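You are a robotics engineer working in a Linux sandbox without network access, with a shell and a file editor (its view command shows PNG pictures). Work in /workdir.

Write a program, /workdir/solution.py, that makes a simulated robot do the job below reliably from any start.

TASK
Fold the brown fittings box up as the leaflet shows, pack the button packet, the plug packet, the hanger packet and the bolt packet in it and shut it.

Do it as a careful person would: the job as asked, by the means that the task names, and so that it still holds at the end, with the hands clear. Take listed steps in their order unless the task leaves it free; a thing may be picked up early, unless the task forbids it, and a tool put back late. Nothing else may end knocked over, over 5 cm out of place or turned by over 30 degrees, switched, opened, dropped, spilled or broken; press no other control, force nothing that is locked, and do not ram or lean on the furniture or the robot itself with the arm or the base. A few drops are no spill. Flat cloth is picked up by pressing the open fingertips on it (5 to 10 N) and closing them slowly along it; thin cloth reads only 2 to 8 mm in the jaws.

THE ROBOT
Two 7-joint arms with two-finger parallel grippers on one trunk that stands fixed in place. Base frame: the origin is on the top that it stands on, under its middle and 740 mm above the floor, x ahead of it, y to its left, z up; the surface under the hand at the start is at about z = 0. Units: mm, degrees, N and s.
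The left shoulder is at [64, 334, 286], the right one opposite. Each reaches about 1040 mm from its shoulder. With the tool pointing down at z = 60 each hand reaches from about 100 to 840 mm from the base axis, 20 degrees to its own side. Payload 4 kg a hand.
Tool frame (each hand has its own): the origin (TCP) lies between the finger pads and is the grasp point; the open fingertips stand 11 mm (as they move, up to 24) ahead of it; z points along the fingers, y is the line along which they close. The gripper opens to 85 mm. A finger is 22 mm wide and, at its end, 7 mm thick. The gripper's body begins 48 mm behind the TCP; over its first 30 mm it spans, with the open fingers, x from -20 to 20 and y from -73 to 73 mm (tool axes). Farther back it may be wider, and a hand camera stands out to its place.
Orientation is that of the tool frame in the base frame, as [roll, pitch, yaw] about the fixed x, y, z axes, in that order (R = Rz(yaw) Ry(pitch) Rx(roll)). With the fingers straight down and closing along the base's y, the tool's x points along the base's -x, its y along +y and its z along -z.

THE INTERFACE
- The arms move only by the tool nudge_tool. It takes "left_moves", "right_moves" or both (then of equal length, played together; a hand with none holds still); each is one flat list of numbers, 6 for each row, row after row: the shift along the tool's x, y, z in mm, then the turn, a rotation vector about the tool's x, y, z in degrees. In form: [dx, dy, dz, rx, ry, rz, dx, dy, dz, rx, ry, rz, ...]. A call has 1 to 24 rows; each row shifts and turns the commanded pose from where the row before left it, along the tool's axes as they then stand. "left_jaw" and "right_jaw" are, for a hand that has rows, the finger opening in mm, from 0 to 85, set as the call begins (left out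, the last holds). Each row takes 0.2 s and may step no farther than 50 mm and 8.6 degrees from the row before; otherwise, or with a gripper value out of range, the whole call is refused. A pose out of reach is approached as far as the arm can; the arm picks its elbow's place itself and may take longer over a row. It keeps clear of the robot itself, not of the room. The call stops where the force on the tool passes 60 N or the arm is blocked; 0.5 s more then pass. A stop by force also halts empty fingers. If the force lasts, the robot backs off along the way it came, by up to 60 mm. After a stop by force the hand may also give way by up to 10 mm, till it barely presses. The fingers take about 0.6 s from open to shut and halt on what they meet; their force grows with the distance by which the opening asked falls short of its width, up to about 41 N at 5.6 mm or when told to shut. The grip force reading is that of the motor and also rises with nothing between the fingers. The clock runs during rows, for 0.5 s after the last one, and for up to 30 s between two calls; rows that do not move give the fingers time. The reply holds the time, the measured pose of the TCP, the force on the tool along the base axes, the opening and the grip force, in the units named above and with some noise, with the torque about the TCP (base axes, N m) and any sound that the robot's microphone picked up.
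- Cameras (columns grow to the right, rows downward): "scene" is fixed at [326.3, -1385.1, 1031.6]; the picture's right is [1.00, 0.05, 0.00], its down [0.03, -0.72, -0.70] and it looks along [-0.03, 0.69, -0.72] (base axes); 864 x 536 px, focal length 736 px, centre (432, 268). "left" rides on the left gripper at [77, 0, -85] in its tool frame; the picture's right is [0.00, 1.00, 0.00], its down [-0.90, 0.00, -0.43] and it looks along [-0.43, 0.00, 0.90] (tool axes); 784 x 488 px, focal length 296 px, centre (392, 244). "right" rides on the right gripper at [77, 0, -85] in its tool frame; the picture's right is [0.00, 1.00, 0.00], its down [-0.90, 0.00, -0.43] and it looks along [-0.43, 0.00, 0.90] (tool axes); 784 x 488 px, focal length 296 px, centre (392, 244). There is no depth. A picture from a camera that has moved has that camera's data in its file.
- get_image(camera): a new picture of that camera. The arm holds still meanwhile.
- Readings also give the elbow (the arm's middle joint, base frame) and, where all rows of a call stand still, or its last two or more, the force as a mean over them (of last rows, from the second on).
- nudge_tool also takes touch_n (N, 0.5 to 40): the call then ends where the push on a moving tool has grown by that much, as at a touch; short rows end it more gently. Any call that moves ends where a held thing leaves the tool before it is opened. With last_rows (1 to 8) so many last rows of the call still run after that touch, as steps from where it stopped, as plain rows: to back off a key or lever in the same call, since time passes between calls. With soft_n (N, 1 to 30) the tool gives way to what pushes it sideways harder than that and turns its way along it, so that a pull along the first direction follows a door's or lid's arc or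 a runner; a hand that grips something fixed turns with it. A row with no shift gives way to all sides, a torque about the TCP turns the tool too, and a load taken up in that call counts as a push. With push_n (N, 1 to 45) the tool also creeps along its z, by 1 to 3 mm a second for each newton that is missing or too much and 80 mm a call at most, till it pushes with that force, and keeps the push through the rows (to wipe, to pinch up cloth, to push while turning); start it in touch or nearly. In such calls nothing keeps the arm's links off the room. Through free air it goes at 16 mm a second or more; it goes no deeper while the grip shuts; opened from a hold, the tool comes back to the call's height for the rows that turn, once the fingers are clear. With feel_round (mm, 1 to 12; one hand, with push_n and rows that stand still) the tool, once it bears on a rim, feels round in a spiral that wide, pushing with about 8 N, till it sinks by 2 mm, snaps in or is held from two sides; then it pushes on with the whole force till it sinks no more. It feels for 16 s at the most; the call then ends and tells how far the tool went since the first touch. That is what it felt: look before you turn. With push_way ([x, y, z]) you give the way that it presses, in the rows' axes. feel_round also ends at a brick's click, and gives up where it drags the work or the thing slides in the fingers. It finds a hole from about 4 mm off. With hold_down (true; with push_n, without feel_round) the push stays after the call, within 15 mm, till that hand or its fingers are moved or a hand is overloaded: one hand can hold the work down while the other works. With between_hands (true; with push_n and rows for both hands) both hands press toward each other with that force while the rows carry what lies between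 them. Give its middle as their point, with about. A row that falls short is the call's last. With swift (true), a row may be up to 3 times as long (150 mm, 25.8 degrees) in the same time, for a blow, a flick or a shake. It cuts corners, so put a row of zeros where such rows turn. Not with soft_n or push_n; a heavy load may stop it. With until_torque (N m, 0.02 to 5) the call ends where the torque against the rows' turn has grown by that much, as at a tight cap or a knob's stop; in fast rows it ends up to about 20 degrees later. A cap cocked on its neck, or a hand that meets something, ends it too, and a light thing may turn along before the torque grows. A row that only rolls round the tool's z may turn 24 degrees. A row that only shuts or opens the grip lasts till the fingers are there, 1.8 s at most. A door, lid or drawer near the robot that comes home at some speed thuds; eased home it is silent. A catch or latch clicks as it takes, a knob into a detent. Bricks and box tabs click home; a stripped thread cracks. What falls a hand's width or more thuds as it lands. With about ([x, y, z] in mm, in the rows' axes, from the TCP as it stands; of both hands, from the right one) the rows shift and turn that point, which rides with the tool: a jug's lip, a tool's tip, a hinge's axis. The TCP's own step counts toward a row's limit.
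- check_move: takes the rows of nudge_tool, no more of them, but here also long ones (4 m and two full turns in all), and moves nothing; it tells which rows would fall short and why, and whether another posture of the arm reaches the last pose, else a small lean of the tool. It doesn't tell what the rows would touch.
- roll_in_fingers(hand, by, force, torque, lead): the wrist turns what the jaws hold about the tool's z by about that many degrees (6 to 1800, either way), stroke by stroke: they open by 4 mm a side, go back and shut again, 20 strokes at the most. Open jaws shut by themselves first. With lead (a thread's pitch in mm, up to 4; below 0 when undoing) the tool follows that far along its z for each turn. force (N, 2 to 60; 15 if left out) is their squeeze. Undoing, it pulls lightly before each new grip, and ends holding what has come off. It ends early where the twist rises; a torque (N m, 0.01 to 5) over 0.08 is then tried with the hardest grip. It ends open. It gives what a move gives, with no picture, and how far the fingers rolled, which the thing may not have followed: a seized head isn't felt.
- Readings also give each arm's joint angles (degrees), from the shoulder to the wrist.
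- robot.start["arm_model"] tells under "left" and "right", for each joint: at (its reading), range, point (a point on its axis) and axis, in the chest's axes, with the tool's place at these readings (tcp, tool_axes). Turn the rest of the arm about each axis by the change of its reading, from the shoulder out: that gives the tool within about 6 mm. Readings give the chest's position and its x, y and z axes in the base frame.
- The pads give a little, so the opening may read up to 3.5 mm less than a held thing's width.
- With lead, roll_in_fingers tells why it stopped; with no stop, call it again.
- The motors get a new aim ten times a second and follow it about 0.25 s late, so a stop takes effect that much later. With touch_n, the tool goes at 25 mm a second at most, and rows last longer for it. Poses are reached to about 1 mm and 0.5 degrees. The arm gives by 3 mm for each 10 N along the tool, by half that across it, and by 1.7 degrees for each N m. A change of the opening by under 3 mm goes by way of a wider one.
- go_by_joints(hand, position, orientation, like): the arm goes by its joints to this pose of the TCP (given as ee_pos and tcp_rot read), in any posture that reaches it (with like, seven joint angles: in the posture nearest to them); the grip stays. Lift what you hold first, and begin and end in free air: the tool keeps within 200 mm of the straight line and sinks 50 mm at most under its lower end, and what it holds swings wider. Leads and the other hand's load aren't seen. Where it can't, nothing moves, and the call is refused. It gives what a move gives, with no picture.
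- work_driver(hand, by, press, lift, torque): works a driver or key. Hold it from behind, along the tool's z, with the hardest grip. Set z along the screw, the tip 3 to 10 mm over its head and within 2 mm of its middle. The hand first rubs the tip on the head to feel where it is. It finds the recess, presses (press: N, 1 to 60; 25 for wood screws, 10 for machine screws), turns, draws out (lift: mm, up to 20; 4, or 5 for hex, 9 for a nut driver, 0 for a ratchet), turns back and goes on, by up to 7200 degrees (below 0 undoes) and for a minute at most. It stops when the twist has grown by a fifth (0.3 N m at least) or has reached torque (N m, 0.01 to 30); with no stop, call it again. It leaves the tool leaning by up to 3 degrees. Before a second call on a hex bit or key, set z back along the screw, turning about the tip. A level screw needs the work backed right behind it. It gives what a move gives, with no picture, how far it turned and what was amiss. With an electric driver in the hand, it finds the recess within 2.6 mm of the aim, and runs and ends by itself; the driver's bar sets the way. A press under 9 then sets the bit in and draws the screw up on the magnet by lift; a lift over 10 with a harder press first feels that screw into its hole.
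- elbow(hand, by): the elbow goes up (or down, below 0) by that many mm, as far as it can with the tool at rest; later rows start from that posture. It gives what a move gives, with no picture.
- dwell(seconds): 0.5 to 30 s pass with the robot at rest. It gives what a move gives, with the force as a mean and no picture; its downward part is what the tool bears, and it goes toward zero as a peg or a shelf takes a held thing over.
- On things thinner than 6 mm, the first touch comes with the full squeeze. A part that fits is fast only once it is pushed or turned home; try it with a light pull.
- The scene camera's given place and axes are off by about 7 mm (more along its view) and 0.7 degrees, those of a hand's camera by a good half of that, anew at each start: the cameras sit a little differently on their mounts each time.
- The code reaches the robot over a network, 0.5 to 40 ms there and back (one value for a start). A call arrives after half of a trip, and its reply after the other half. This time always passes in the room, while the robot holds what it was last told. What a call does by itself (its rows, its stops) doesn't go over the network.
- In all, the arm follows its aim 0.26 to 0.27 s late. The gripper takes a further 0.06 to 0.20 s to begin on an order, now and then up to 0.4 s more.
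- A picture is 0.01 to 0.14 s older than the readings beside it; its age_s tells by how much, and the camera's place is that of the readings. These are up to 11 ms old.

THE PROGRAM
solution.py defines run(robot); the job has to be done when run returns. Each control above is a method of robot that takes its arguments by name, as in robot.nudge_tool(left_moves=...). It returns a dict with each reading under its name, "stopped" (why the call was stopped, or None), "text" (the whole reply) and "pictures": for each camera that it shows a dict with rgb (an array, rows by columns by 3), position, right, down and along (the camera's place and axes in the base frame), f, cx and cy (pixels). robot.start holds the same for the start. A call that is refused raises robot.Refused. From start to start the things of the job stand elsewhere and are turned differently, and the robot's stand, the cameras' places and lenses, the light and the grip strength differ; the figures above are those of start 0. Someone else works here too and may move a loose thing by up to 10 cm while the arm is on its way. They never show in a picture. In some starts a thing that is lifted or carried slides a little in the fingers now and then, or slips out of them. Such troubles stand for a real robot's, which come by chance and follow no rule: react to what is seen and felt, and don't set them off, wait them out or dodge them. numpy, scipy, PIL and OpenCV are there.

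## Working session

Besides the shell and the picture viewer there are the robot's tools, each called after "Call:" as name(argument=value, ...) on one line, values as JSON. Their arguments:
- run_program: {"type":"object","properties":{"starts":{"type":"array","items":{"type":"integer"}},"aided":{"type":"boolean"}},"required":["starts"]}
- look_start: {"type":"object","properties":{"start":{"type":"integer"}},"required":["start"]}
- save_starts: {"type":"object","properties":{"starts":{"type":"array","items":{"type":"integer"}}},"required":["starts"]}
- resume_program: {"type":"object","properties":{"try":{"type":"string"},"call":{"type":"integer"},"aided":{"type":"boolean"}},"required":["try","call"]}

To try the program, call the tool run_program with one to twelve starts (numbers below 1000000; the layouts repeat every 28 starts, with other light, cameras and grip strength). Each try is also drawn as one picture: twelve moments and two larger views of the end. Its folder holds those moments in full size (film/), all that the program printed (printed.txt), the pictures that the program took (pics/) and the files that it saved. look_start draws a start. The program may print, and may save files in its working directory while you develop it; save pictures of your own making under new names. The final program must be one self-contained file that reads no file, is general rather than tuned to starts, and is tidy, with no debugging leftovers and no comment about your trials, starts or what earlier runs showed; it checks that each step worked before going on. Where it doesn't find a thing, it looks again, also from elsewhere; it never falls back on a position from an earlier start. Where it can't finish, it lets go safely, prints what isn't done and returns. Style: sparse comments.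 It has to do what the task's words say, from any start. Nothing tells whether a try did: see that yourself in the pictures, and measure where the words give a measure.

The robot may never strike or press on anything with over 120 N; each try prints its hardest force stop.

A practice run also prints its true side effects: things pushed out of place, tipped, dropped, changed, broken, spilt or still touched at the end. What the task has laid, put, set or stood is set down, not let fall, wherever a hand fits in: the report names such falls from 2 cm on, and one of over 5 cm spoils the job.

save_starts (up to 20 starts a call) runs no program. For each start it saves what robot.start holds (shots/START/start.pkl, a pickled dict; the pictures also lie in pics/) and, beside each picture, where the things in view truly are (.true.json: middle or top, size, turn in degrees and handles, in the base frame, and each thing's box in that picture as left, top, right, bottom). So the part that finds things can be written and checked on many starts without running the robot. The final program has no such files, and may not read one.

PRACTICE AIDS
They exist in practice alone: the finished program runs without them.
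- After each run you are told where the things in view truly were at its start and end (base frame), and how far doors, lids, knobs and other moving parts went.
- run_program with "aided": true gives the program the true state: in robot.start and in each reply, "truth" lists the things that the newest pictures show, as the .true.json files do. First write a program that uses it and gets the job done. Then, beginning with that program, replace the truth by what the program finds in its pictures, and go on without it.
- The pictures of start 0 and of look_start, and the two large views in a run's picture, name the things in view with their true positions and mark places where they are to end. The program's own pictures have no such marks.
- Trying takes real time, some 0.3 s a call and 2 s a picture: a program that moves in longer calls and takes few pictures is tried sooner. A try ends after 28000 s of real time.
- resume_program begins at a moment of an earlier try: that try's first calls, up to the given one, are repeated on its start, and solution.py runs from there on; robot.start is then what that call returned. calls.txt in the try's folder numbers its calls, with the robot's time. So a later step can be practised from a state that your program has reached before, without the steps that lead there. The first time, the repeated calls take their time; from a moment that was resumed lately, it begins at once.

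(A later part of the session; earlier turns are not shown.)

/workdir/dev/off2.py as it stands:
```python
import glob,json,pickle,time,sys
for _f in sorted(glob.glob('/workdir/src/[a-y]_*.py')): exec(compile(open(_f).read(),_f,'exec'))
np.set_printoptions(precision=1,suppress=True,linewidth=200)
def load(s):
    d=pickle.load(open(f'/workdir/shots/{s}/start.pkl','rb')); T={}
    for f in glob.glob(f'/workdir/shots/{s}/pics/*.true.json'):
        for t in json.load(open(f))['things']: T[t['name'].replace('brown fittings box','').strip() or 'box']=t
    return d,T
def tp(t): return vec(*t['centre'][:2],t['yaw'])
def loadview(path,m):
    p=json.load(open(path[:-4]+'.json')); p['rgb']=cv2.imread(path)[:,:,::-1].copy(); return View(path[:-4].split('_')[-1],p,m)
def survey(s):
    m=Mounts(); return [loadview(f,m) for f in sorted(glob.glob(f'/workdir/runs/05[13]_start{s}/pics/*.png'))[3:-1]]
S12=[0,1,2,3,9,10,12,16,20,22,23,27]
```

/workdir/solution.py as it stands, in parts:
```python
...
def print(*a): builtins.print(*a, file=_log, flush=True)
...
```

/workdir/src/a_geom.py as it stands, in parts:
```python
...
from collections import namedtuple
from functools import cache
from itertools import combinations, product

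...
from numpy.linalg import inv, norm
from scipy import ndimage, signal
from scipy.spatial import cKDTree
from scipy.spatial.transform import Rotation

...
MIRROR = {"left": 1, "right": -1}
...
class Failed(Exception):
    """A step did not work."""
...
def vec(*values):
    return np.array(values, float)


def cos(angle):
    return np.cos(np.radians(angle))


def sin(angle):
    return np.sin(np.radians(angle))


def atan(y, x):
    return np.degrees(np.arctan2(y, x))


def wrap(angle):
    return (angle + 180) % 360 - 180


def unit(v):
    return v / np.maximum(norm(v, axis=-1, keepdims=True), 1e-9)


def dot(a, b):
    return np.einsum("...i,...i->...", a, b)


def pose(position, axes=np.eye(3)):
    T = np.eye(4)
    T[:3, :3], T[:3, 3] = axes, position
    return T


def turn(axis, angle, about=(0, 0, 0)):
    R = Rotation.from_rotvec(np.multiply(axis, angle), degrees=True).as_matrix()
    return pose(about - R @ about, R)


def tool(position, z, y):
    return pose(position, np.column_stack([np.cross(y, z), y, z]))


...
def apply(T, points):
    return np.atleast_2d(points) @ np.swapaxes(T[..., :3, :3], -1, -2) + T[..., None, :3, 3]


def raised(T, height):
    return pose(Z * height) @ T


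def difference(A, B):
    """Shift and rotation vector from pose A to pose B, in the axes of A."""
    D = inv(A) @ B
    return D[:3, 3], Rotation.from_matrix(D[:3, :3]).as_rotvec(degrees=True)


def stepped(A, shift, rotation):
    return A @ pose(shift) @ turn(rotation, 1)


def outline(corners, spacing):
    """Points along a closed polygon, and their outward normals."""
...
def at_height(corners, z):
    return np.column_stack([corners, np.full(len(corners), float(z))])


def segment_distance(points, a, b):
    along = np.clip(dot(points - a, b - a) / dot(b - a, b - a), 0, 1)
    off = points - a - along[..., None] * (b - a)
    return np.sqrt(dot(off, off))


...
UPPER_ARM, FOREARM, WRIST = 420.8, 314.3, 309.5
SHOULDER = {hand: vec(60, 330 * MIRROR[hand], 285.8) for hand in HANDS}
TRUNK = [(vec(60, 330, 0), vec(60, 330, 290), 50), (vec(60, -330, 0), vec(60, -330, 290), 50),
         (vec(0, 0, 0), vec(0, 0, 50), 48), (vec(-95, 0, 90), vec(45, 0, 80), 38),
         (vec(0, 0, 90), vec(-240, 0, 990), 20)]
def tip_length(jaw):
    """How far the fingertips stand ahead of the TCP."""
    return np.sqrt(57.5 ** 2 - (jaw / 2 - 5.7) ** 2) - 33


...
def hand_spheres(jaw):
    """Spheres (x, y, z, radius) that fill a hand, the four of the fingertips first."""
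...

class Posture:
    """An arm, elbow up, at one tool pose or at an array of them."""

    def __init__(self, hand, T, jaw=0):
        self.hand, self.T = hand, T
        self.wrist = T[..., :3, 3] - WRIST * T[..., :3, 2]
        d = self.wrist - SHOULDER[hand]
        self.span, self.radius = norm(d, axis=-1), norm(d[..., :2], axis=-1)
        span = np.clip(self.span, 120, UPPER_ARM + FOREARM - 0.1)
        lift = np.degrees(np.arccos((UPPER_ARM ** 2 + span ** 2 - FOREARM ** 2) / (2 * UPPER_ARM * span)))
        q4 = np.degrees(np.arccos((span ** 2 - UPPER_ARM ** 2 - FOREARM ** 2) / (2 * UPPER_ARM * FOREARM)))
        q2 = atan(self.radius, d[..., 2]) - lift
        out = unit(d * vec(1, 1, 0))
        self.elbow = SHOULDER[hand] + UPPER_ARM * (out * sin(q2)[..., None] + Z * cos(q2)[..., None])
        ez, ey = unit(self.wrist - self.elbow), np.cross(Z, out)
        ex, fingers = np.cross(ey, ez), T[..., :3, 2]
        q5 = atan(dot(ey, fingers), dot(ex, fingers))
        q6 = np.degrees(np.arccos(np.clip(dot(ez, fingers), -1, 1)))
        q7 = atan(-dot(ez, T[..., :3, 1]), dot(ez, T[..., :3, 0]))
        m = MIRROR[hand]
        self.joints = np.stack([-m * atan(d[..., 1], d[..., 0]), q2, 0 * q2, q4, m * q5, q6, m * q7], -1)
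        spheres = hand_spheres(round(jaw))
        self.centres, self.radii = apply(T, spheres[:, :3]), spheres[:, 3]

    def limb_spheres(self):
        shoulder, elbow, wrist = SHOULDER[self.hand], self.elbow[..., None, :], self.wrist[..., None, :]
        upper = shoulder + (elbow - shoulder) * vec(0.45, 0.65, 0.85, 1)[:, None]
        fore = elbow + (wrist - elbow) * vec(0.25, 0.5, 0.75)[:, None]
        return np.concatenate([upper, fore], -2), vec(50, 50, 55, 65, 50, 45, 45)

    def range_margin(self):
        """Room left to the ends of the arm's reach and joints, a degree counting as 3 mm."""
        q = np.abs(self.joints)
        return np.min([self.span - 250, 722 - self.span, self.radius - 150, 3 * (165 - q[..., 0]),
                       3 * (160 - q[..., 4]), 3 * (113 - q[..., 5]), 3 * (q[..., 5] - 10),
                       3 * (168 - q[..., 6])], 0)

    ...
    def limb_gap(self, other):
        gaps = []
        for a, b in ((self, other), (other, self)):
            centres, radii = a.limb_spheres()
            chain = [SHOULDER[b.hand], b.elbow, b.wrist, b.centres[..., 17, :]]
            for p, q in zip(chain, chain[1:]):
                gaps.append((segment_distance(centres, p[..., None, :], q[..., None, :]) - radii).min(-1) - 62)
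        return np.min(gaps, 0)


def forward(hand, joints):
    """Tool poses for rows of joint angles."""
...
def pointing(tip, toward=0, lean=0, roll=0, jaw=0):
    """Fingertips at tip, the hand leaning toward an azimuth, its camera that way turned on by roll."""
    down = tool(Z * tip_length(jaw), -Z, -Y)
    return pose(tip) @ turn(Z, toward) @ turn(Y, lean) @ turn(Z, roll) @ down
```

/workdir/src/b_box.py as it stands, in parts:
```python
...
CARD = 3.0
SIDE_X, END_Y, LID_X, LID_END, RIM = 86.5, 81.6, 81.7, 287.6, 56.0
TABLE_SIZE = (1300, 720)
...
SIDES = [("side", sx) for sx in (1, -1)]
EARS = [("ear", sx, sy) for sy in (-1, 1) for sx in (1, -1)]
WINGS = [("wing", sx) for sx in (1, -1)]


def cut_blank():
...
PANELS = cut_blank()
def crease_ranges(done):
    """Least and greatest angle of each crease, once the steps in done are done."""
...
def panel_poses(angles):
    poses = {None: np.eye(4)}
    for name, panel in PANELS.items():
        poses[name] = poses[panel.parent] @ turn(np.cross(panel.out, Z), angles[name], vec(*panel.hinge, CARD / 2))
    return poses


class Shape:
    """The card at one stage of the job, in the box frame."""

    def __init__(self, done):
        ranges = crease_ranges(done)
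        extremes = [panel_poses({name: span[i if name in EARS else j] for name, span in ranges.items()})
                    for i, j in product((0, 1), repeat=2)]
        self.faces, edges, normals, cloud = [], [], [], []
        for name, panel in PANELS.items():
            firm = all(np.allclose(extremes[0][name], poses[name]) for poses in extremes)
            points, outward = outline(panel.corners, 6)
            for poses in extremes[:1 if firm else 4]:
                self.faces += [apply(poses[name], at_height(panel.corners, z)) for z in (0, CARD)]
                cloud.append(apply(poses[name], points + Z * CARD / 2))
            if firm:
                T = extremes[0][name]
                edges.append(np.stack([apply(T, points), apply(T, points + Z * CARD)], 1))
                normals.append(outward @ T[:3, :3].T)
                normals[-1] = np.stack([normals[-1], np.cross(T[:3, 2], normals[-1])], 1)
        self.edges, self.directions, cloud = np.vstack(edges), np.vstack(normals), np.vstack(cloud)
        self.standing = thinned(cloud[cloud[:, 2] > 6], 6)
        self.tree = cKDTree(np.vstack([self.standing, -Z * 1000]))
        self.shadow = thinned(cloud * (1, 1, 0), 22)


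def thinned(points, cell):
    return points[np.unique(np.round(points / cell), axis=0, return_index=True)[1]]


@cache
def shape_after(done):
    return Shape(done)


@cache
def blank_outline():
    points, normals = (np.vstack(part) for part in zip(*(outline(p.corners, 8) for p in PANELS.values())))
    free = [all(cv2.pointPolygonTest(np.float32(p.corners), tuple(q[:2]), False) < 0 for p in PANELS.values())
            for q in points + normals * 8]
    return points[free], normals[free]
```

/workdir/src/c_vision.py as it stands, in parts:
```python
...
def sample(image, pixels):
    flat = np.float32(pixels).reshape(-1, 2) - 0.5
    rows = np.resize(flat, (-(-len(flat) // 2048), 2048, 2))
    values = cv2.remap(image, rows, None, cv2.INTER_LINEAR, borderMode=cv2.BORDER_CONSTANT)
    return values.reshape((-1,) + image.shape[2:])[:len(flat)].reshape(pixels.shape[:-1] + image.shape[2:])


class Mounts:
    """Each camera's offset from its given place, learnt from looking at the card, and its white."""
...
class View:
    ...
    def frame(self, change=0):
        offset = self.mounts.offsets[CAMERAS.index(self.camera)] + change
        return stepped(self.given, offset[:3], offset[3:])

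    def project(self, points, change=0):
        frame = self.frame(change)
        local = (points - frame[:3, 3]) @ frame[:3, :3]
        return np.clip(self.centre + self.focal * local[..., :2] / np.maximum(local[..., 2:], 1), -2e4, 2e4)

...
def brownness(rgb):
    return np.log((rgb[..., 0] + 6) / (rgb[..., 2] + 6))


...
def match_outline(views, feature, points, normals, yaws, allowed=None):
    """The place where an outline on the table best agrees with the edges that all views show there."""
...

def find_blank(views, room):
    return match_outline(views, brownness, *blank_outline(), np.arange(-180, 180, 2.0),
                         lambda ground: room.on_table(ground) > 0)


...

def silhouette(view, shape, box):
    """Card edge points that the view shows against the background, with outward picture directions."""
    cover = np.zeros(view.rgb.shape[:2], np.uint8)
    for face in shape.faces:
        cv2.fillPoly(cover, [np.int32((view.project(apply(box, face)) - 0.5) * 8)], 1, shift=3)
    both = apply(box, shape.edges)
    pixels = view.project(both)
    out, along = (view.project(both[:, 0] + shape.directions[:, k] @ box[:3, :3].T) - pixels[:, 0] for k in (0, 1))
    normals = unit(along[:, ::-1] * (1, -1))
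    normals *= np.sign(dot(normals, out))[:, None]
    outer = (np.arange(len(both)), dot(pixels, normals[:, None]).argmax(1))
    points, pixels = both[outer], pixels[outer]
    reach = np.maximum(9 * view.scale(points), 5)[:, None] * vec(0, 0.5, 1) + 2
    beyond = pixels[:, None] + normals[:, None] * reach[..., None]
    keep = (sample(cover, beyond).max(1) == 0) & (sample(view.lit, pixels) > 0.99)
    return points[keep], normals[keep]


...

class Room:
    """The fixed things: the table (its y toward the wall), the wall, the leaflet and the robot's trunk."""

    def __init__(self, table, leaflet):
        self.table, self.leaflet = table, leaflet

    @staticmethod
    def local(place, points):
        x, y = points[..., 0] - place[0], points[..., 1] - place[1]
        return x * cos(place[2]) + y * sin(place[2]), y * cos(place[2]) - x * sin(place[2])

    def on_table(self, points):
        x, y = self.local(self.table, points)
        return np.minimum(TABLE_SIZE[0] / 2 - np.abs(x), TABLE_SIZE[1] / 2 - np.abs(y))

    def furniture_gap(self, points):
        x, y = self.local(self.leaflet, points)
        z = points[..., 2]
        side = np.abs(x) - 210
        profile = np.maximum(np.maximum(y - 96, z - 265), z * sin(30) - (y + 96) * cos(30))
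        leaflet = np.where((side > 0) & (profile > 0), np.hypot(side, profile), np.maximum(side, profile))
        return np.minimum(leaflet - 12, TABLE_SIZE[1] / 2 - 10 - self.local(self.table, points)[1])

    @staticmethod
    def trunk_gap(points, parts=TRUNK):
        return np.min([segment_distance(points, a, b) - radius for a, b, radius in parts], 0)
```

```bash
cd /workdir
python3 - <<'E'
import re
p='/workdir/src/a_geom.py'; s=open(p).read()
s=s.replace("from functools import cache\nfrom itertools import combinations, product","from functools import cache, cached_property\nfrom itertools import product")
s=s.replace("from scipy import ndimage, signal\n","from scipy import ndimage\nfrom scipy.sparse.csgraph import connected_components\n")
old=s[s.index("class Posture:"):s.index("    def limb_spheres")]
new='''class Posture:
    """An arm, elbow up, at one tool pose or at an array of them."""

    def __init__(self, hand, T, jaw=0):
        self.hand, self.T, self.spheres = hand, T, hand_spheres(round(jaw))
        self.radii = self.spheres[:, 3]
        self.wrist = T[..., :3, 3] - WRIST * T[..., :3, 2]
        d = self.wrist - SHOULDER[hand]
        self.span, self.radius = norm(d, axis=-1), norm(d[..., :2], axis=-1)
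        span = np.clip(self.span, 120, UPPER_ARM + FOREARM - 0.1)
        self.pitch = atan(self.radius, d[..., 2]) - corner_angle(UPPER_ARM, span, FOREARM)
        self.bend, self.out = 180 - corner_angle(UPPER_ARM, FOREARM, span), unit(d * vec(1, 1, 0))
        upper = self.out * sin(self.pitch)[..., None] + Z * cos(self.pitch)[..., None]
        self.elbow = SHOULDER[hand] + UPPER_ARM * upper

    @cached_property
    def centres(self):
        return apply(self.T, self.spheres[:, :3])

    @cached_property
    def joints(self):
        ez, ey, m = unit(self.wrist - self.elbow), np.cross(Z, self.out), MIRROR[self.hand]
        x, y, z = (self.T[..., :3, k] for k in range(3))
        return np.stack([-m * atan(self.out[..., 1], self.out[..., 0]), self.pitch, 0 * self.pitch, self.bend,
                         m * atan(dot(ey, z), dot(np.cross(ey, ez), z)),
                         np.degrees(np.arccos(np.clip(dot(ez, z), -1, 1))), m * atan(-dot(ez, y), dot(ez, x))], -1)

'''
s=s.replace(old,new)
s=s.replace("def wrap(angle):",'''def corner_angle(a, b, opposite):
    return np.degrees(np.arccos((a ** 2 + b ** 2 - opposite ** 2) / (2 * a * b)))


def wrap(angle):''')
s=s.replace("chain = [SHOULDER[b.hand], b.elbow, b.wrist, b.centres[..., 17, :]]","chain = [SHOULDER[b.hand], b.elbow, b.wrist, b.wrist + 200 * b.T[..., :3, 2]]")
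open(p,'w').write(s)

p='/workdir/src/b_box.py'; s=open(p).read()
old=s[s.index("class Shape:"):]
new='''class Shape:
    """The card at one stage of the job, in the box frame."""

    def __init__(self, done):
        ranges = crease_ranges(done)
        extremes = [panel_poses({name: span[i if name in EARS else j] for name, span in ranges.items()})
                    for i, j in product((0, 1), repeat=2)]
        self.poses = panel_poses({name: np.mean(span) for name, span in ranges.items()})
        self.faces, edges, directions, cloud = [], [], [], []
        for name, panel in PANELS.items():
            firm = all(np.allclose(self.poses[name], poses[name]) for poses in extremes)
            points, outward = outline(panel.corners, 6)
            for poses in extremes[:1 if firm else 4]:
                self.faces += [apply(poses[name], at_height(panel.corners, z)) for z in (0, CARD)]
                cloud.append(apply(poses[name], points + Z * CARD / 2))
            if firm:
                T = self.poses[name]
                edges.append(np.stack([apply(T, points), apply(T, points + Z * CARD)], 1))
                directions.append(np.stack([outward, np.cross(Z, outward)], 1) @ T[:3, :3].T)
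        self.edges, self.directions, cloud = np.vstack(edges), np.vstack(directions), np.vstack(cloud)
        standing = cloud[cloud[:, 2] > 6]
        self.tree = cKDTree(np.vstack([standing, -Z * 1000]))
        self.shadow, self.standing = hull(cloud), hull(standing)

    def gap(self, centres, radii):
        return (self.tree.query(centres)[0] - radii).min(-1) - CARD / 2

    def flat_outline(self):
        """Points and normals along the free edges of what still lies flat."""
        flat = [panel.corners for name, panel in PANELS.items() if self.poses[name][2, 2] > 0.9]
        points, normals = (np.vstack(part) for part in zip(*(outline(corners, 8) for corners in flat)))
        free = [all(cv2.pointPolygonTest(np.float32(corners), tuple(q[:2]), False) < 0 for corners in flat)
                for q in points + normals * 8]
        return points[free], normals[free]


def hull(points):
    """Points on the table along the convex outline of these."""
    if len(points) == 0:
        return points
    corners = cv2.approxPolyDP(cv2.convexHull(np.float32(points[:, :2])), 3, True)[:, 0]
    return np.vstack([at_height(corners, 0), outline(corners, 30)[0]])


@cache
def shape_after(done):
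    return Shape(done)


'''
s=s.replace(old,new)
s=s.replace('''WINGS = [("wing", sx) for sx in (1, -1)]
''','''WINGS = [("wing", sx) for sx in (1, -1)]
PHASES = [SIDES, EARS, ["front"], ["inner"], WINGS + ["flap"], ["pack"], ["back"], ["lid"]]
''')
open(p,'w').write(s)

p='/workdir/src/c_vision.py'; s=open(p).read()
s=s.replace('''def find_blank(views, room):
    return match_outline(views, brownness, *blank_outline(), np.arange''','''def find_card(views, shape, room):
    return match_outline(views, brownness, *shape.flat_outline(), np.arange''')
s=s.replace('''def silhouette(view, shape, box):
    """Card edge points that the view shows against the background, with outward picture directions."""
    cover = np.zeros(view.rgb.shape[:2], np.uint8)
    for face in shape.faces:
        cv2.fillPoly(cover, [np.int32((view.project(apply(box, face)) - 0.5) * 8)], 1, shift=3)
    both''','''def covered(view, shape, box):
    cover = np.zeros(view.rgb.shape[:2], np.uint8)
    for face in shape.faces:
        cv2.fillPoly(cover, [np.int32((view.project(apply(box, face)) - 0.5) * 8)], 1, shift=3)
    return cover


def shows_card(views, points, shape, box):
    """Whether card is seen at these points of the box frame, where the shape has none."""
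    brown = []
    for view in views:
        pixels = view.project(apply(box, points))
        cover = cv2.dilate(covered(view, shape, box), np.ones((5, 5)))
        pixels = pixels[(sample(cover, pixels) == 0) & (sample(view.lit, pixels) > 0.99)]
        if len(pixels) > 0.15 * len(points):
            brown.append(np.mean(brownness(sample(view.rgb, pixels) / view.mounts.white[view.camera]) > 0.3))
    return min(brown, default=0) > 0.7


def silhouette(view, shape, box):
    """Card edge points that the view shows against the background, with outward picture directions."""
    cover = covered(view, shape, box)
    both''')
s=s[:s.index("class Room:")]
open(p,'w').write(s)
E
cat > src/d_arms.py <<'E'
# ---------------------------------------------------------------- moving

class Room:
    """The fixed things: the table (its y toward the wall), the wall, the leaflet and the robot's trunk."""
    CORNER, VOXEL = vec(-1000, -1400, 0), 15

    def __init__(self, table, leaflet):
        self.table, self.leaflet = table, leaflet
        layer = np.moveaxis(np.mgrid[:150, :188, :1], 0, -1) * self.VOXEL + self.CORNER
        solid = TRUNK + [(shoulder * (1, 1, 0), shoulder + Z * UPPER_ARM, 67) for shoulder in SHOULDER.values()]
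        self.field = np.dstack([np.minimum(self.furniture_gap(layer + Z * z), self.trunk_gap(layer + Z * z, solid))
                                for z in range(0, 900, self.VOXEL)])

    @staticmethod
    def local(place, points):
        x, y = points[..., 0] - place[0], points[..., 1] - place[1]
        return x * cos(place[2]) + y * sin(place[2]), y * cos(place[2]) - x * sin(place[2])

    @staticmethod
    def trunk_gap(points, parts=TRUNK):
        return np.min([segment_distance(points, a, b) - radius for a, b, radius in parts], 0) - 4

    def on_table(self, points):
        x, y = self.local(self.table, points)
        return np.minimum(TABLE_SIZE[0] / 2 - np.abs(x), TABLE_SIZE[1] / 2 - np.abs(y))

    def furniture_gap(self, points):
        x, y = self.local(self.leaflet, points)
        z = points[..., 2]
        side = np.abs(x) - 210
        profile = np.maximum(np.maximum(y - 96, z - 265), z * sin(30) - (y + 96) * cos(30))
        leaflet = np.where((side > 0) & (profile > 0), np.hypot(side, profile), np.maximum(side, profile))
        return np.minimum(leaflet - 12, TABLE_SIZE[1] / 2 - 10 - self.local(self.table, points)[1])

    def gap(self, posture):
        voxels = np.moveaxis((posture.centres - self.CORNER) / self.VOXEL, -1, 0)
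        hand = ndimage.map_coordinates(self.field, voxels, order=1, mode="nearest") - posture.radii
        centres, radii = posture.limb_spheres()
        return np.minimum(hand.min(-1), (self.furniture_gap(centres) - radii).min(-1))

    def margin(self, hand, frames, poses, jaw):
        """For each frame, the least room to spare at any of the poses given in it; below 0 there is none."""
        margin = np.full(len(frames), 99.0)
        for measure, T in product((Posture.range_margin, self.gap), poses):
            alive = margin > 0
            if alive.any():
                margin[alive] = np.minimum(margin[alive], measure(Posture(hand, frames[alive] @ T, jaw)))
        return margin


class Rig:
    """The link to the robot."""

    def __init__(self, robot):
        self.robot, self.reply, self.clicks, self.mounts = robot, robot.start, 0, Mounts()

    def call(self, control, **arguments):
        try:
            self.reply = getattr(self.robot, control)(**arguments)
        except self.robot.Refused as refusal:
            raise Failed(f"the robot refused a move: {refusal}") from refusal
        self.clicks += str(self.reply.get("heard")).count("click")

    def look(self, *cameras):
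        return [View(camera, self.robot.get_image(camera=camera)["pictures"][camera], self.mounts)
                for camera in cameras]

    def play(self, paths, **options):
        """Takes each arm along its path, a pose to a row. Tells whether a touch ended it."""
        first, restarts = 0, 0
        while first < max(map(len, paths.values())):
            arguments = {}
            for arm, path in paths.items():
                arguments.update(arm.order(path[first:first + 24]))
            self.call("nudge_tool", **arguments, **options)
            stopped = self.reply["stopped"] or next((key for key in self.reply if "out of reach" in key), None)
            if not stopped:
                first += 24
                continue
            for arm in paths:
                arm.aim = arm.measured()
            if "as much as was asked" in stopped:
                return True
            restarts += 1
            if "left the tool" not in stopped or restarts > 5 or any(arm.width() < 1 for arm in paths):
                raise Failed(stopped)
            first += int(stopped.split("row ")[1].split()[0]) - 1 if "in row" in stopped else 24
        return False


class Arm:
    """One arm. Poses and forces are in self.frame, except for aim and measured."""

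    def __init__(self, rig, hand):
        self.rig, self.hand, self.frame = rig, hand, np.eye(4)
        self.aim, self.jaw, self.ordered_jaw, self.idle = self.measured(), 85, 85, np.zeros(3)

    def reading(self, name):
        return np.array(self.rig.reply[f"{self.hand}_{name}"], float)

    def measured(self):
        axes = Rotation.from_euler("xyz", self.reading("tcp_rot"), degrees=True).as_matrix()
        return pose(self.reading("ee_pos"), axes)

    def here(self):
        return inv(self.frame) @ self.measured()

    def posture(self):
        return Posture(self.hand, self.measured(), np.clip(self.width(), 0, 85))

    def width(self):
        return float(self.reading("gripper_width"))

    def force(self):
        return (self.reading("contact_force") - self.idle) @ self.frame[:3, :3]

    def order(self, path):
        rows = []
        for T in path:
            shift, rotation = np.round(difference(self.aim, T), 1)
            self.aim = stepped(self.aim, shift, rotation)
            rows += shift.tolist() + rotation.tolist()
        arguments = {f"{self.hand}_moves": rows}
        if self.jaw != self.ordered_jaw:
            arguments[f"{self.hand}_jaw"] = self.ordered_jaw = float(self.jaw)
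        return arguments

    def move(self, *poses, step=30, swing=7, rest=0, jaw=None, **options):
        self.jaw = self.jaw if jaw is None else jaw
        path = [self.aim]
        for T in poses:
            start = path[-1]
            shift, rotation = difference(start, self.frame @ T)
            count = max(1, int(np.ceil(max(norm(shift) / step, norm(rotation) / swing))))
            path += [stepped(start, shift * k / count, rotation * k / count) for k in range(1, count + 1)]
        return self.rig.play({self: path[1:] + path[-1:] * rest}, **options)

    def grip(self, jaw):
        if jaw != self.jaw:
            self.move(rest=1, jaw=jaw)

    def settle(self, jaw):
        """Sets the opening and zeroes the force, in free air."""
        self.move(rest=3, jaw=jaw)
        self.idle = self.reading("contact_force")

    def dwell(self, seconds):
        self.rig.call("dwell", seconds=seconds)

    def lower(self, T):
        if self.move(T, touch_n=6):
            raise Failed(f"something was in the {self.hand} hand's way")

    def land(self, T):
        """Goes down till it touches near T. Gives the height above T."""
        self.lower(raised(T, 7))
        if not self.move(raised(T, -8), step=3, touch_n=3):
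            raise Failed(f"the {self.hand} hand met nothing to bear on")
        return self.here()[2, 3] - T[2, 3]

    def jump(self, T):
        """Goes by the joints to a pose in the base frame."""
        angles = Rotation.from_matrix(T[:3, :3]).as_euler("xyz", degrees=True)
        self.rig.call("go_by_joints", hand=self.hand, position=T[:3, 3].tolist(), orientation=angles.tolist(),
                      like=Posture(self.hand, T).joints.tolist())
        self.aim = T
        if self.rig.reply["stopped"]:
            self.aim = self.measured()
            raise Failed(self.rig.reply["stopped"])

    def routes(self, T, gap):
        """Lists of poses by which the joints can take the tool to T, given a posture's clearance."""
        start, goal = self.reading("joint angles"), Posture(self.hand, T).joints
        jaw = np.clip(self.width(), 0, 85)
        needed = [min(gap(Posture(self.hand, end[None], jaw))[0] - 3, 20) for end in (self.measured(), T)]
        share = np.linspace(0, 1, 25)

        def clear(a, b, first, last):
            joints = a[..., None, :] + (b - a)[..., None, :] * share[:, None]
            poses = forward(self.hand, joints.reshape(-1, 7))
            spots = poses[:, :3, 3].reshape(-1, len(share), 3)
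            near, far = spots[:, :1], spots[:, -1:]
            least = np.minimum(first + norm(spots - near, axis=2) / 20, last + norm(spots - far, axis=2) / 20)
            good = gap(Posture(self.hand, poses, jaw)).reshape(least.shape) > np.minimum(least, 20)
            good &= segment_distance(spots, near, far + 0.01) < 185
            return (good & (spots[..., 2] > np.minimum(near, far)[..., 2] - 40)).all(1)

        if clear(start, goal, *needed)[0]:
            yield [T]
        random = np.random.default_rng(0)
        for spread in (15, 30, 50):
            joints = start + (goal - start) * random.random((200, 1))
            joints += random.normal(0, spread, (200, 7)) * (0.7, 0.7, 0, 1, 1, 1, 1.5)
            joints[:, 2] = 0
            vias = forward(self.hand, joints)
            vias = vias[Posture(self.hand, vias).range_margin() > 5]
            joints = Posture(self.hand, vias).joints
            order = np.argsort(norm(joints - start, axis=1) + norm(joints - goal, axis=1))
            vias, joints = vias[order], joints[order]
            reached, leading = clear(start, joints, needed[0], 20), clear(joints, goal, 20, needed[1])
            for via in vias[reached & leading][:1]:
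                yield [via, T]
            pairs = np.array(list(product(np.flatnonzero(reached)[:15], np.flatnonzero(leading)[:15])))
            if len(pairs):
                for pair in pairs[clear(joints[pairs[:, 0]], joints[pairs[:, 1]], 20, 20)][:1]:
                    yield [*vias[pair], T]


E
cat > src/e_ways.py <<'E'
# ---------------------------------------------------------------- ways of doing each step
# A way has a jaw opening, the box frame poses that it needs room for (the first one in free air)
# and a perform method. A way of holding the box also has a release method.

HOVER = 105
SLOTS = {"button": (-39, 35), "plug": (40, 35), "hanger": (-39, -25), "bolt": (41, -25)}


class Pad:
    """Tool poses by where the outer finger's inner tip corner is: how far out from a line, how high."""

    def __init__(self, origin, out, flip):
        self.origin, self.out, self.flip = origin, out, flip

    def at(self, far, high, jaw=40, lean=8):
        z, y = -self.out * sin(lean) - Z * cos(lean), Z * sin(lean) - self.out * cos(lean)
        return tool(self.origin + self.out * far + Z * high + y * jaw / 2 - z * tip_length(jaw), z, y * self.flip)

    def shut(self, far, high, lean=20):
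        """The same by the inner edge of the shut fingertips."""
        return self.at(far + 6.5 * cos(lean), high - 6.5 * sin(lean), 0, lean)


def crease_point(name, along):
    panel = PANELS[name]
    return vec(*panel.hinge, 0) + np.abs(np.cross(Z, panel.out)) * along


def touching(point, normal, attitude):
    """Shut fingers in that attitude with their tips against a face at point."""
    return pose(point + normal * (np.abs(normal @ attitude[:3, :2]) @ (11, 6.5))) @ attitude


def pry(arm, out, push, arc, away):
    """Presses a finger on a flat panel's edge, at arc[0], and lifts the panel along the arc by friction."""
    for _ in range(3):
        floor, depth = arm.land(pose(out * 9) @ arc[0]) - 0.5, 8
        for _ in range(4):
            shift = pose(Z * floor - out * depth)
            arm.move(shift @ arc[0], step=8)
            missing = push - arm.force() @ out
            note("  pry", floor, depth, arm=arm)
            if abs(missing) < 2.5:
                break
            depth += np.clip(missing / 2, -3, 3)
        arm.move(*(shift @ T for T in arc[1:]))
        note("  lifted", arm=arm)
        lifted = arm.force() @ out > 2.5
        arm.move(*away, step=14)
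        if lifted:
            return
    raise Failed("the card's edge slipped off the finger")


class Press:
    """Holds the card down with shut fingers."""
    jaw = 0

    def __init__(self, spot, toward, lean, roll, force=40):
        self.attitude, self.lean, self.force = pointing((0, 0, 0), toward, lean, roll), lean, force
        down = pose(spot + Z * (np.abs(self.attitude[2, :2]) @ (11, 6.5))) @ self.attitude
        self.poses = [raised(down, HOVER - spot[2]), down]

    def perform(self, arm):
        arm.land(self.poses[1])
        give = unit(-self.attitude[2, :3] * (1, 1, 2))
        arm.move(rest=5, push_n=self.force, push_way=give.tolist(), hold_down=True)
        arm.aim = arm.measured()
        note("  hold", arm=arm)

    def release(self, arm):
        arm.move(raised(arm.here(), 30), rest=1)
        arm.aim = arm.measured()
        arm.move(self.poses[0])


class Pinch:
    """Holds a standing wall between the fingers."""

    def __init__(self, name, along, skew, flip):
        self.jaw, self.thickness, inset = (28, 9.6, 3.5) if name == "front" else (56, CARD, 0)
        out = PANELS[name].out
        spot = crease_point(name, along) - out * inset + Z * (26 if name in WINGS else 31)
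        upright = Pad(spot, out, flip).at(0, 0, 0, 0)
        down = turn(np.cross(Z, np.abs(np.cross(Z, out))), skew, spot) @ upright
        self.wide = pose(out * (6 if name in SIDES else 0)) @ down
        self.name, self.lean, self.poses = name, abs(skew), [raised(self.wide, HOVER - 31), down]

    def perform(self, arm):
        arm.lower(self.wide)
        arm.move(self.poses[1], step=2, jaw=22)
        arm.grip(0)
        note("  pinch", arm=arm)
        self.check(arm)

    def check(self, arm):
        if not -2.2 < arm.width() - self.thickness < 3:
            raise Failed("the wall isn't between the fingers")

    def release(self, arm):
        arm.grip(min(self.jaw, 40))
        arm.move(raised(inv(arm.frame) @ arm.aim, HOVER - 31))


class Fold:
    """Lifts a flat panel and bends it past upright, so that it springs back to about upright."""
    jaw = 40

    def __init__(self, name, along, flip, length, angle):
        self.pad, self.length, self.angle = Pad(crease_point(name, along), PANELS[name].out, flip), length, angle
        self.poses = [self.pad.at(length + 9, HOVER), self.pad.at(length + 9, 0), self.against(100),
                      self.against(angle)]

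    def against(self, angle):
        radius = 0.71 * self.length
        return self.pad.at(radius * cos(angle) + 1.5 * sin(angle), 1.5 + radius * sin(angle) - 1.5 * cos(angle))

    def perform(self, arm):
        at, L = self.pad.at, self.length
        arc = [at(8 + (L - 8) * cos(a), (L - 4) * sin(a)) for a in (0, 3, *range(8, 51, 7))]
        pry(arm, self.pad.out, 13, arc, [at(L - 6, 0.6 * L), at(L + 7, 0.35 * L)])
        arm.move(at(L + 6, 4), *(at((L - 3) * cos(a), L * sin(a) - 13) for a in (20, 30, 40, 50)),
                 *map(self.against, np.linspace(70, self.angle, 6)), step=12)
        arm.dwell(6)
        note("  bent", arm=arm)
        bent = arm.force() @ (self.pad.out * sin(self.angle) - Z * cos(self.angle)) > 1.2
        arm.move(*map(self.against, np.linspace(self.angle, 60, 5)), at(25, 75), self.poses[0])
        if not bent:
            raise Failed("the panel wasn't felt to bend")


class Ear:
    """Sweeps an ear in round its crease, then sets its side upright again."""
    jaw = 0

    def __init__(self, name, toward, lean, roll):
        _, self.sx, self.sy = name
        self.attitude = pointing((0, 0, 0), atan(self.sy * sin(toward), self.sx * cos(toward)), lean, roll)
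        self.poses = [raised(self.against(-26), HOVER - 12), *map(self.against, (-26, 40, 90, 142)),
                      self.beside(122, 35)]

    def against(self, angle):
        radius, z = np.interp(angle, (0, 90), (47, 38)), np.interp(angle, (20, 60, 110), (12, 20, 36))
        along = vec(-self.sx * sin(angle), self.sy * cos(angle), 0)
        normal = vec(self.sx * cos(angle), self.sy * sin(angle), 0)
        crease = vec(self.sx * (SIDE_X + 0.2 * z), self.sy * 78.2, z)
        return touching(crease + along * radius + normal * 2, normal, self.attitude)

    def beside(self, x, z):
        return touching(vec(self.sx * x, self.sy * 50, z), self.sx * X, self.attitude)

    def perform(self, arm):
        arm.lower(self.against(-26))
        arm.move(*map(self.against, np.linspace(-12, 142, 12)))
        arm.dwell(6)
        note("  ear", arm=arm)
        arm.move(*(raised(self.against(a), z) for a, z in ((118, 4), (94, 14), (70, 26), (70, 55))),
                 self.beside(122, 75), self.beside(122, 35))
        arm.move(self.beside(87, 35), touch_n=7)
        arm.dwell(2)
        note("  side", arm=arm)
        arm.move(self.beside(112, 38), self.beside(112, 80), self.poses[0])


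class LiftFront:
    """Lifts the front wall by the side edge of the inner wall."""
    jaw = 0

    def __init__(self, sx, roll):
        self.sx, self.roll = sx, roll
        self.poses = [self.at(103, -170, HOVER), self.at(103, -170, 0), self.at(84, -132, 72)]

    def at(self, x, y, z):
        return pointing((self.sx * x, y, z), 90 - 90 * self.sx, 1, self.roll)

    def perform(self, arm):
        arc = [self.at(92.5, -END_Y - 88 * cos(a), 87 * sin(a)) for a in (0, 4, 8, 13, 18, 24, 30, 37, 44, 50, 56)]
        pry(arm, self.sx * X, 12, arc, [self.at(106, -131, 72), self.at(106, -170, 60)])
        arm.move(self.poses[0])


class RollFront:
    """Raises the front wall, rolls the inner wall over the ears and presses its tabs home."""
    jaw = 44

    def __init__(self, flip):
        self.pad = pad = Pad(np.zeros(3), -Y, flip)
        self.poses = [pad.shut(212, HOVER), pad.shut(212, 10), pad.shut(45, 55), pad.at(160, 42, 55, 38),
                      pad.at(84, 42, 55, 38), pad.at(84, 7, 30, -3), pad.at(77, HOVER, 0, 0)]

    def perform(self, arm):
        at, shut, clicks = self.pad.at, self.pad.shut, arm.rig.clicks
        arm.grip(0)
        arm.lower(shut(212, 10))
        arm.move(shut(175, 12), shut(150, 40), shut(125, 68), shut(100, 80), step=14)
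        note("  up", arm=arm)
        over = [(a, np.interp(a, (45, 80), (0, 13))) for a in (0, 20, 40, 60, 75, 90, 105)]
        arm.move(*(shut(END_Y - 27 * sin(a) + 1.5 * cos(a) - ahead * cos(20),
                        54.5 + 27 * cos(a) + 1.5 * sin(a) + ahead * sin(20)) for a, ahead in over), step=3)
        arm.dwell(4)
        note("  over", arm=arm)
        arm.move(shut(60, 80), shut(90, 90), shut(130, 90), shut(190, 90), step=15)
        note("  free", arm=arm)
        arm.grip(55)
        arm.move(at(200, 60, 55, 30), at(185, 42, 55, 34), at(160, 42, 55, 38))
        arm.move(at(83.7, 42, 55, 38), step=12)
        note("  in", arm=arm)
        for jaw, z, lean in ((48, 42, 30), (44, 42, 20), (44, 42, 10), (40, 40, 3), (37, 24, 0), (33, 8, 0),
                             (25, 7, -2), (17, 7, -3), (12, 7, -3), (0, 7, -3)):
            arm.move(at(83.7, z, max(jaw, 10), lean), jaw=jaw, step=4, swing=3, rest=2)
            note("  roll", jaw, z, arm=arm)
            if norm(arm.force()) > 28:
                raise Failed("the inner wall jammed")
        arm.grip(25)
        arm.move(at(91.2, 75, 25, 0))
        arm.grip(0)
        for x in (0, -25, 25):
            arm.move(pose(X * x) @ at(76.5, 62, 0, 0))
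            arm.move(pose(X * x) @ at(76.5, 46, 0, 0), step=2, touch_n=24)
            note("  click", arm.rig.clicks, arm=arm)
            arm.move(pose(X * x) @ at(76.5, 62, 0, 0))
            if arm.rig.clicks >= clicks + 2:
                break
        arm.move(self.poses[-1])
        if arm.rig.clicks < 2:
            raise Failed("the tabs didn't click home")


class Reach:
    """Stands for the room that a hand needs to put packets in."""
    jaw, lean = 48, 0

    def __init__(self, roll):
        self.poses = [pointing((x, y, z), roll=roll) for (x, y), z in zip(SLOTS.values(), (HOVER, 9, 9, 9))]
        self.poses.append(raised(self.poses[0], 9 - HOVER))


class LiftBack(Pinch):
    """Breaks the back wall's crease, lifting the lid by a wing."""

    def __init__(self, name, skew, flip):
        super().__init__(name, 225, skew, flip)
        self.jaw = 40
        self.poses += [self.lifted(30), self.lifted(56), self.lifted(56) @ pose(-Z * 50)]

    def lifted(self, angle):
        T = self.poses[1]
        spot = apply(turn(X, angle, vec(0, END_Y, 1.5)), T[:3, 3])[0]
        return pose(spot, turn(X, 0.55 * angle)[:3, :3] @ T[:3, :3])

    def perform(self, arm):
        super().perform(arm)
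        arm.move(*map(self.lifted, np.linspace(5, 56, 11)), rest=10)
        note("  back", arm=arm)
        self.check(arm)
        arm.grip(30)
        arm.move(self.poses[-1])


class Steady(Press):
    """Bears on the front wall, and from there tucks the flap in."""

    def __init__(self, toward, lean, roll):
        super().__init__(vec(0, -81, RIM - 2), toward, lean, roll, 15)
        self.poses += [self.edge(-125, 76), self.edge(-70, 84), self.edge(-70, 66)]

    def edge(self, y, z):
        return touching(vec(0, y, z - 3), -Y, self.attitude)


class Shut:
    """Raises the back wall and brings the lid down while the other hand tucks the flap in."""
    jaw = 0

    def __init__(self, flip):
        self.pad = Pad(np.zeros(3), Y, flip)
        shut = self.pad.shut
        self.poses = [shut(335, 140, 30), shut(335, 12, 30), self.behind(45), self.behind(88), self.over(45),
                      self.upon(20), self.upon(0)]

    def behind(self, angle):
        return self.pad.shut(END_Y + 1.5 + 185 * cos(angle), 1.5 + 185 * sin(angle), 30)

    def over(self, angle):
        return self.pad.shut(END_Y + 1.5 - 120 * sin(angle), RIM + 120 * cos(angle), 30 - angle / 2)

    def upon(self, slope):
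        return self.pad.shut(10, 55 + (1.5 + 71.5 * sin(slope)) / cos(slope), 8)

    def perform(self, arm, other, hold):
        arm.lower(self.poses[1])
        arm.lower(self.pad.shut(275, 12, 30))
        for poses in (map(self.behind, (20, 30, 40, 50)), map(self.behind, (60, 70, 80, 88)),
                      map(self.over, (8, 15, 23, 30, 38, 45))):
            arm.move(*poses, step=20)
            note("  raise", arm=arm)
            if norm(arm.force()) > 15:
                raise Failed("the lid jammed")
        other.move(raised(other.here(), 15), rest=1)
        other.aim = other.measured()
        other.move(hold.edge(-125, 76))
        arm.move(*map(self.upon, (40, 32, 25)), step=6)
        note("  25", arm=arm)
        other.move(hold.edge(-115, 86))
        other.move(hold.edge(-71, 84), step=5)
        note("  tuck", arm=other)
        stages = ((23, -70, 81), (21, -69.5, 78), (19, -69.5, 75.5), (17, -69.5, 73), (15, -70, 70.5),
                  (13, -70.5, 68), (11.5, -71, 67), (10, -71.5, 66))
        arm.rig.play({arm: [arm.frame @ self.upon(slope) for slope, _, _ in stages],
                      other: [other.frame @ hold.edge(y, z) for _, y, z in stages]})
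        note("  10", arm=arm)
        other.move(hold.edge(-125, 90), hold.edge(-125, HOVER))
        if arm.move(*map(self.upon, (7, 4, 2)), step=3, touch_n=12):
            raise Failed("the lid didn't go in")
        arm.move(self.upon(0), step=3)
        note("  0", arm=arm)
        arm.move(self.pad.shut(10, 64, 8), self.pad.shut(-45, 64, 8), self.pad.shut(-45, 54, 8), step=10)
        arm.dwell(6)
        note("  front", arm=arm)
        arm.move(self.pad.shut(-45, 70, 8), self.over(45))


Step = namedtuple("Step", "options swept")


def presses(spots, rolls=(0, 90, 180, 270)):
    attitudes = [(0, 0, roll) for roll in range(0, 360, 45)] + list(product(range(0, 360, 45), (16, 27, 38), rolls))
    return [Press(vec(*spot, CARD), *attitude) for spot in spots for attitude in attitudes]


def pinches(names, grips):
    return [Pinch(name, along, skew, flip) for name in names for along, skew in grips for flip in (1, -1)]


def phase_shapes(name):
    """The card before and after the phase that this step belongs to."""
    index = next(k for k, phase in enumerate(PHASES) if name in phase)
    return [shape_after(frozenset(sum(PHASES[:k], []))) for k in (index, index + 1)]


def hands_apart(way, hold):
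    (a, ra), (b, rb) = ((apply(np.array(w.poses), hand_spheres(w.jaw)[:, :3]), hand_spheres(w.jaw)[:, 3])
                        for w in (way, hold))
    return (norm(a[:, None, :, None] - b[None, :, None], axis=-1) - ra[:, None] - rb).min()


@cache
def step_for(name):
    """The pairs of a working and a holding way that can do a step, each with a score, and the room it sweeps."""
    flips, rolls, lifted = (1, -1), (0, 180), [name]
    steadies = [Steady(*attitude) for attitude in product((-90, -125, -55), (17, 28), (0, 90, 270))]
    if name in SIDES:
        ways = [Fold(name, along, flip, 53.3, 137) for along in (0, 25, -25) for flip in flips]
        holds = presses([(-20 * name[1], y) for y in (-20, 20)])
        lifted += [ear for ear in EARS if ear[1] == name[1]]
    elif name in EARS:
        ways = [Ear(name, *attitude, roll) for attitude in ((20, 18), (0, 13), (-25, 13)) for roll in rolls]
        holds = presses([(-20 * name[1], -10 * name[2])])
    elif name == "front":
        ways, holds = [LiftFront(sx, roll) for sx in flips for roll in rolls], presses([(0, -45)])
        lifted = ["front", "inner"]
    elif name == "inner":
        ways, holds = [RollFront(flip) for flip in flips], pinches(SIDES, ((38, 0), (25, 14), (15, 28)))
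    elif name == "pack":
        ways = [Reach(roll) for roll in rolls]
        return Step([(AMPLE, *pair) for pair in product(ways, ways)], np.zeros((1, 3)))
    elif name == "back":
        ways = [LiftBack(wing, skew, flip) for skew in (14, 0, 28) for wing in WINGS for flip in flips]
        holds, lifted = steadies, ["back", "lid"]
    elif name == "lid":
        ways, holds = [Shut(flip) for flip in flips], steadies
    elif name == "flap":
        ways, holds = [Fold(name, 0, flip, 45.5, 119) for flip in flips], presses([(0, 180)])
    else:
        ways = [Fold(name, along, flip, 45.3, 157) for along in (245, 210) for flip in flips]
        holds = presses([(-15 * name[1], 190)])
    holds = [hold for hold in holds if all(
        shape.gap(apply(hold.poses[1], hand_spheres(0)[4:, :3]), hand_spheres(0)[4:, 3]) > 3
        for shape in phase_shapes(name))]
    options = [(min(3 * (hands_apart(way, hold) - 2), AMPLE - max(hold.lean - 20, 0) / 5), way, hold)
               for way in ways for hold in holds]
    return Step(sorted((option for option in options if option[0] > 6), key=lambda option: -option[0]),
                hull(np.vstack([PANELS[panel].corners for panel in lifted])))


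E
sed -i 's/^HOVER = 105$/HOVER = 105\nAMPLE = 22/' src/e_ways.py
cat > /tmp/a.py <<'E'
exec(open('/workdir/dev/off2.py').read())
for name in sum(PHASES,[]):
    t=time.time(); s=step_for(name); o=s.options
    print(name,len(o),'ways',len({id(x[1]) for x in o}),'holds',len({id(x[2]) for x in o}),'leans',sorted({x[2].lean for x in o}),'best',o[0][0] if o else None,round(time.time()-t,2))
# proven pairs
print('side',hands_apart(Fold(("side",-1),-20,1,53.3,136),Press(vec(20,10,3),79,27,11)),hands_apart(Fold(("side",-1),-20,-1,53.3,136),Press(vec(20,10,3),79,27,11)))
print('roll',[[round(hands_apart(RollFront(f),Pinch(("side",-1),40,0,g))) for f in (1,-1)] for g in (1,-1)])
print('shut',[hands_apart(Shut(f),Steady(-90,17,0)) for f in (1,-1)],[hands_apart(Shut(f),Steady(-90,28,0)) for f in (1,-1)])
print('back',[hands_apart(LiftBack(("wing",-1),0,f),Steady(-90,17,0)) for f in (1,-1)])
print('wing',[hands_apart(Fold(("wing",-1),245,f,45,156),Press(vec(0,185,3),-90,28,0)) for f in (1,-1)])
print('flap',[hands_apart(Fold("flap",0,f,45,120),Press(vec(0,185,3),-90,28,0)) for f in (1,-1)])
E
python3 /tmp/a.py
```

```text
('side', 1) 46 ways 6 holds 20 leans [27, 38] best 20.6 0.21
('side', -1) 46 ways 6 holds 20 leans [27, 38] best 20.6 0.18
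('ear', 1, -1) 114 ways 6 holds 30 leans [0, 16, 27] best 22.0 0.11
('ear', -1, -1) 114 ways 6 holds 30 leans [0, 16, 27] best 22.0 0.1
('ear', 1, 1) 114 ways 6 holds 30 leans [0, 16, 27] best 22.0 0.09
('ear', -1, 1) 114 ways 6 holds 30 leans [0, 16, 27] best 22.0 0.09
front 104 ways 4 holds 37 leans [0, 16, 27, 38] best 22.0 0.05
inner 14 ways 2 holds 10 leans [0, 14, 28] best 22.0 0.02
('wing', 1) 30 ways 2 holds 18 leans [16, 27, 38] best 20.6 0.07
('wing', -1) 30 ways 2 holds 18 leans [16, 27, 38] best 20.6 0.06
flap 32 ways 2 holds 17 leans [27, 38] best 20.6 0.04
pack 4 ways 2 holds 2 leans [0] best 22 0.0
back 204 ways 12 holds 18 leans [17, 28] best 22.0 0.11
lid 30 ways 2 holds 15 leans [17, 28] best 22.0 0.04
side -15.973148368070902 12.132078827748664
roll [[-5, 21], [-24, 2]]
shut [np.float64(2.614041841078624), np.float64(2.614041841078624)] [np.float64(28.349440291710152), np.float64(28.349440291710152)]
back [np.float64(36.74304043942138), np.float64(32.96084342864559)]
wing [np.float64(10.811795501294547), np.float64(-5.438985964623747)]
flap [np.float64(6.4656486629634955), np.float64(6.4656486629634955)]
```

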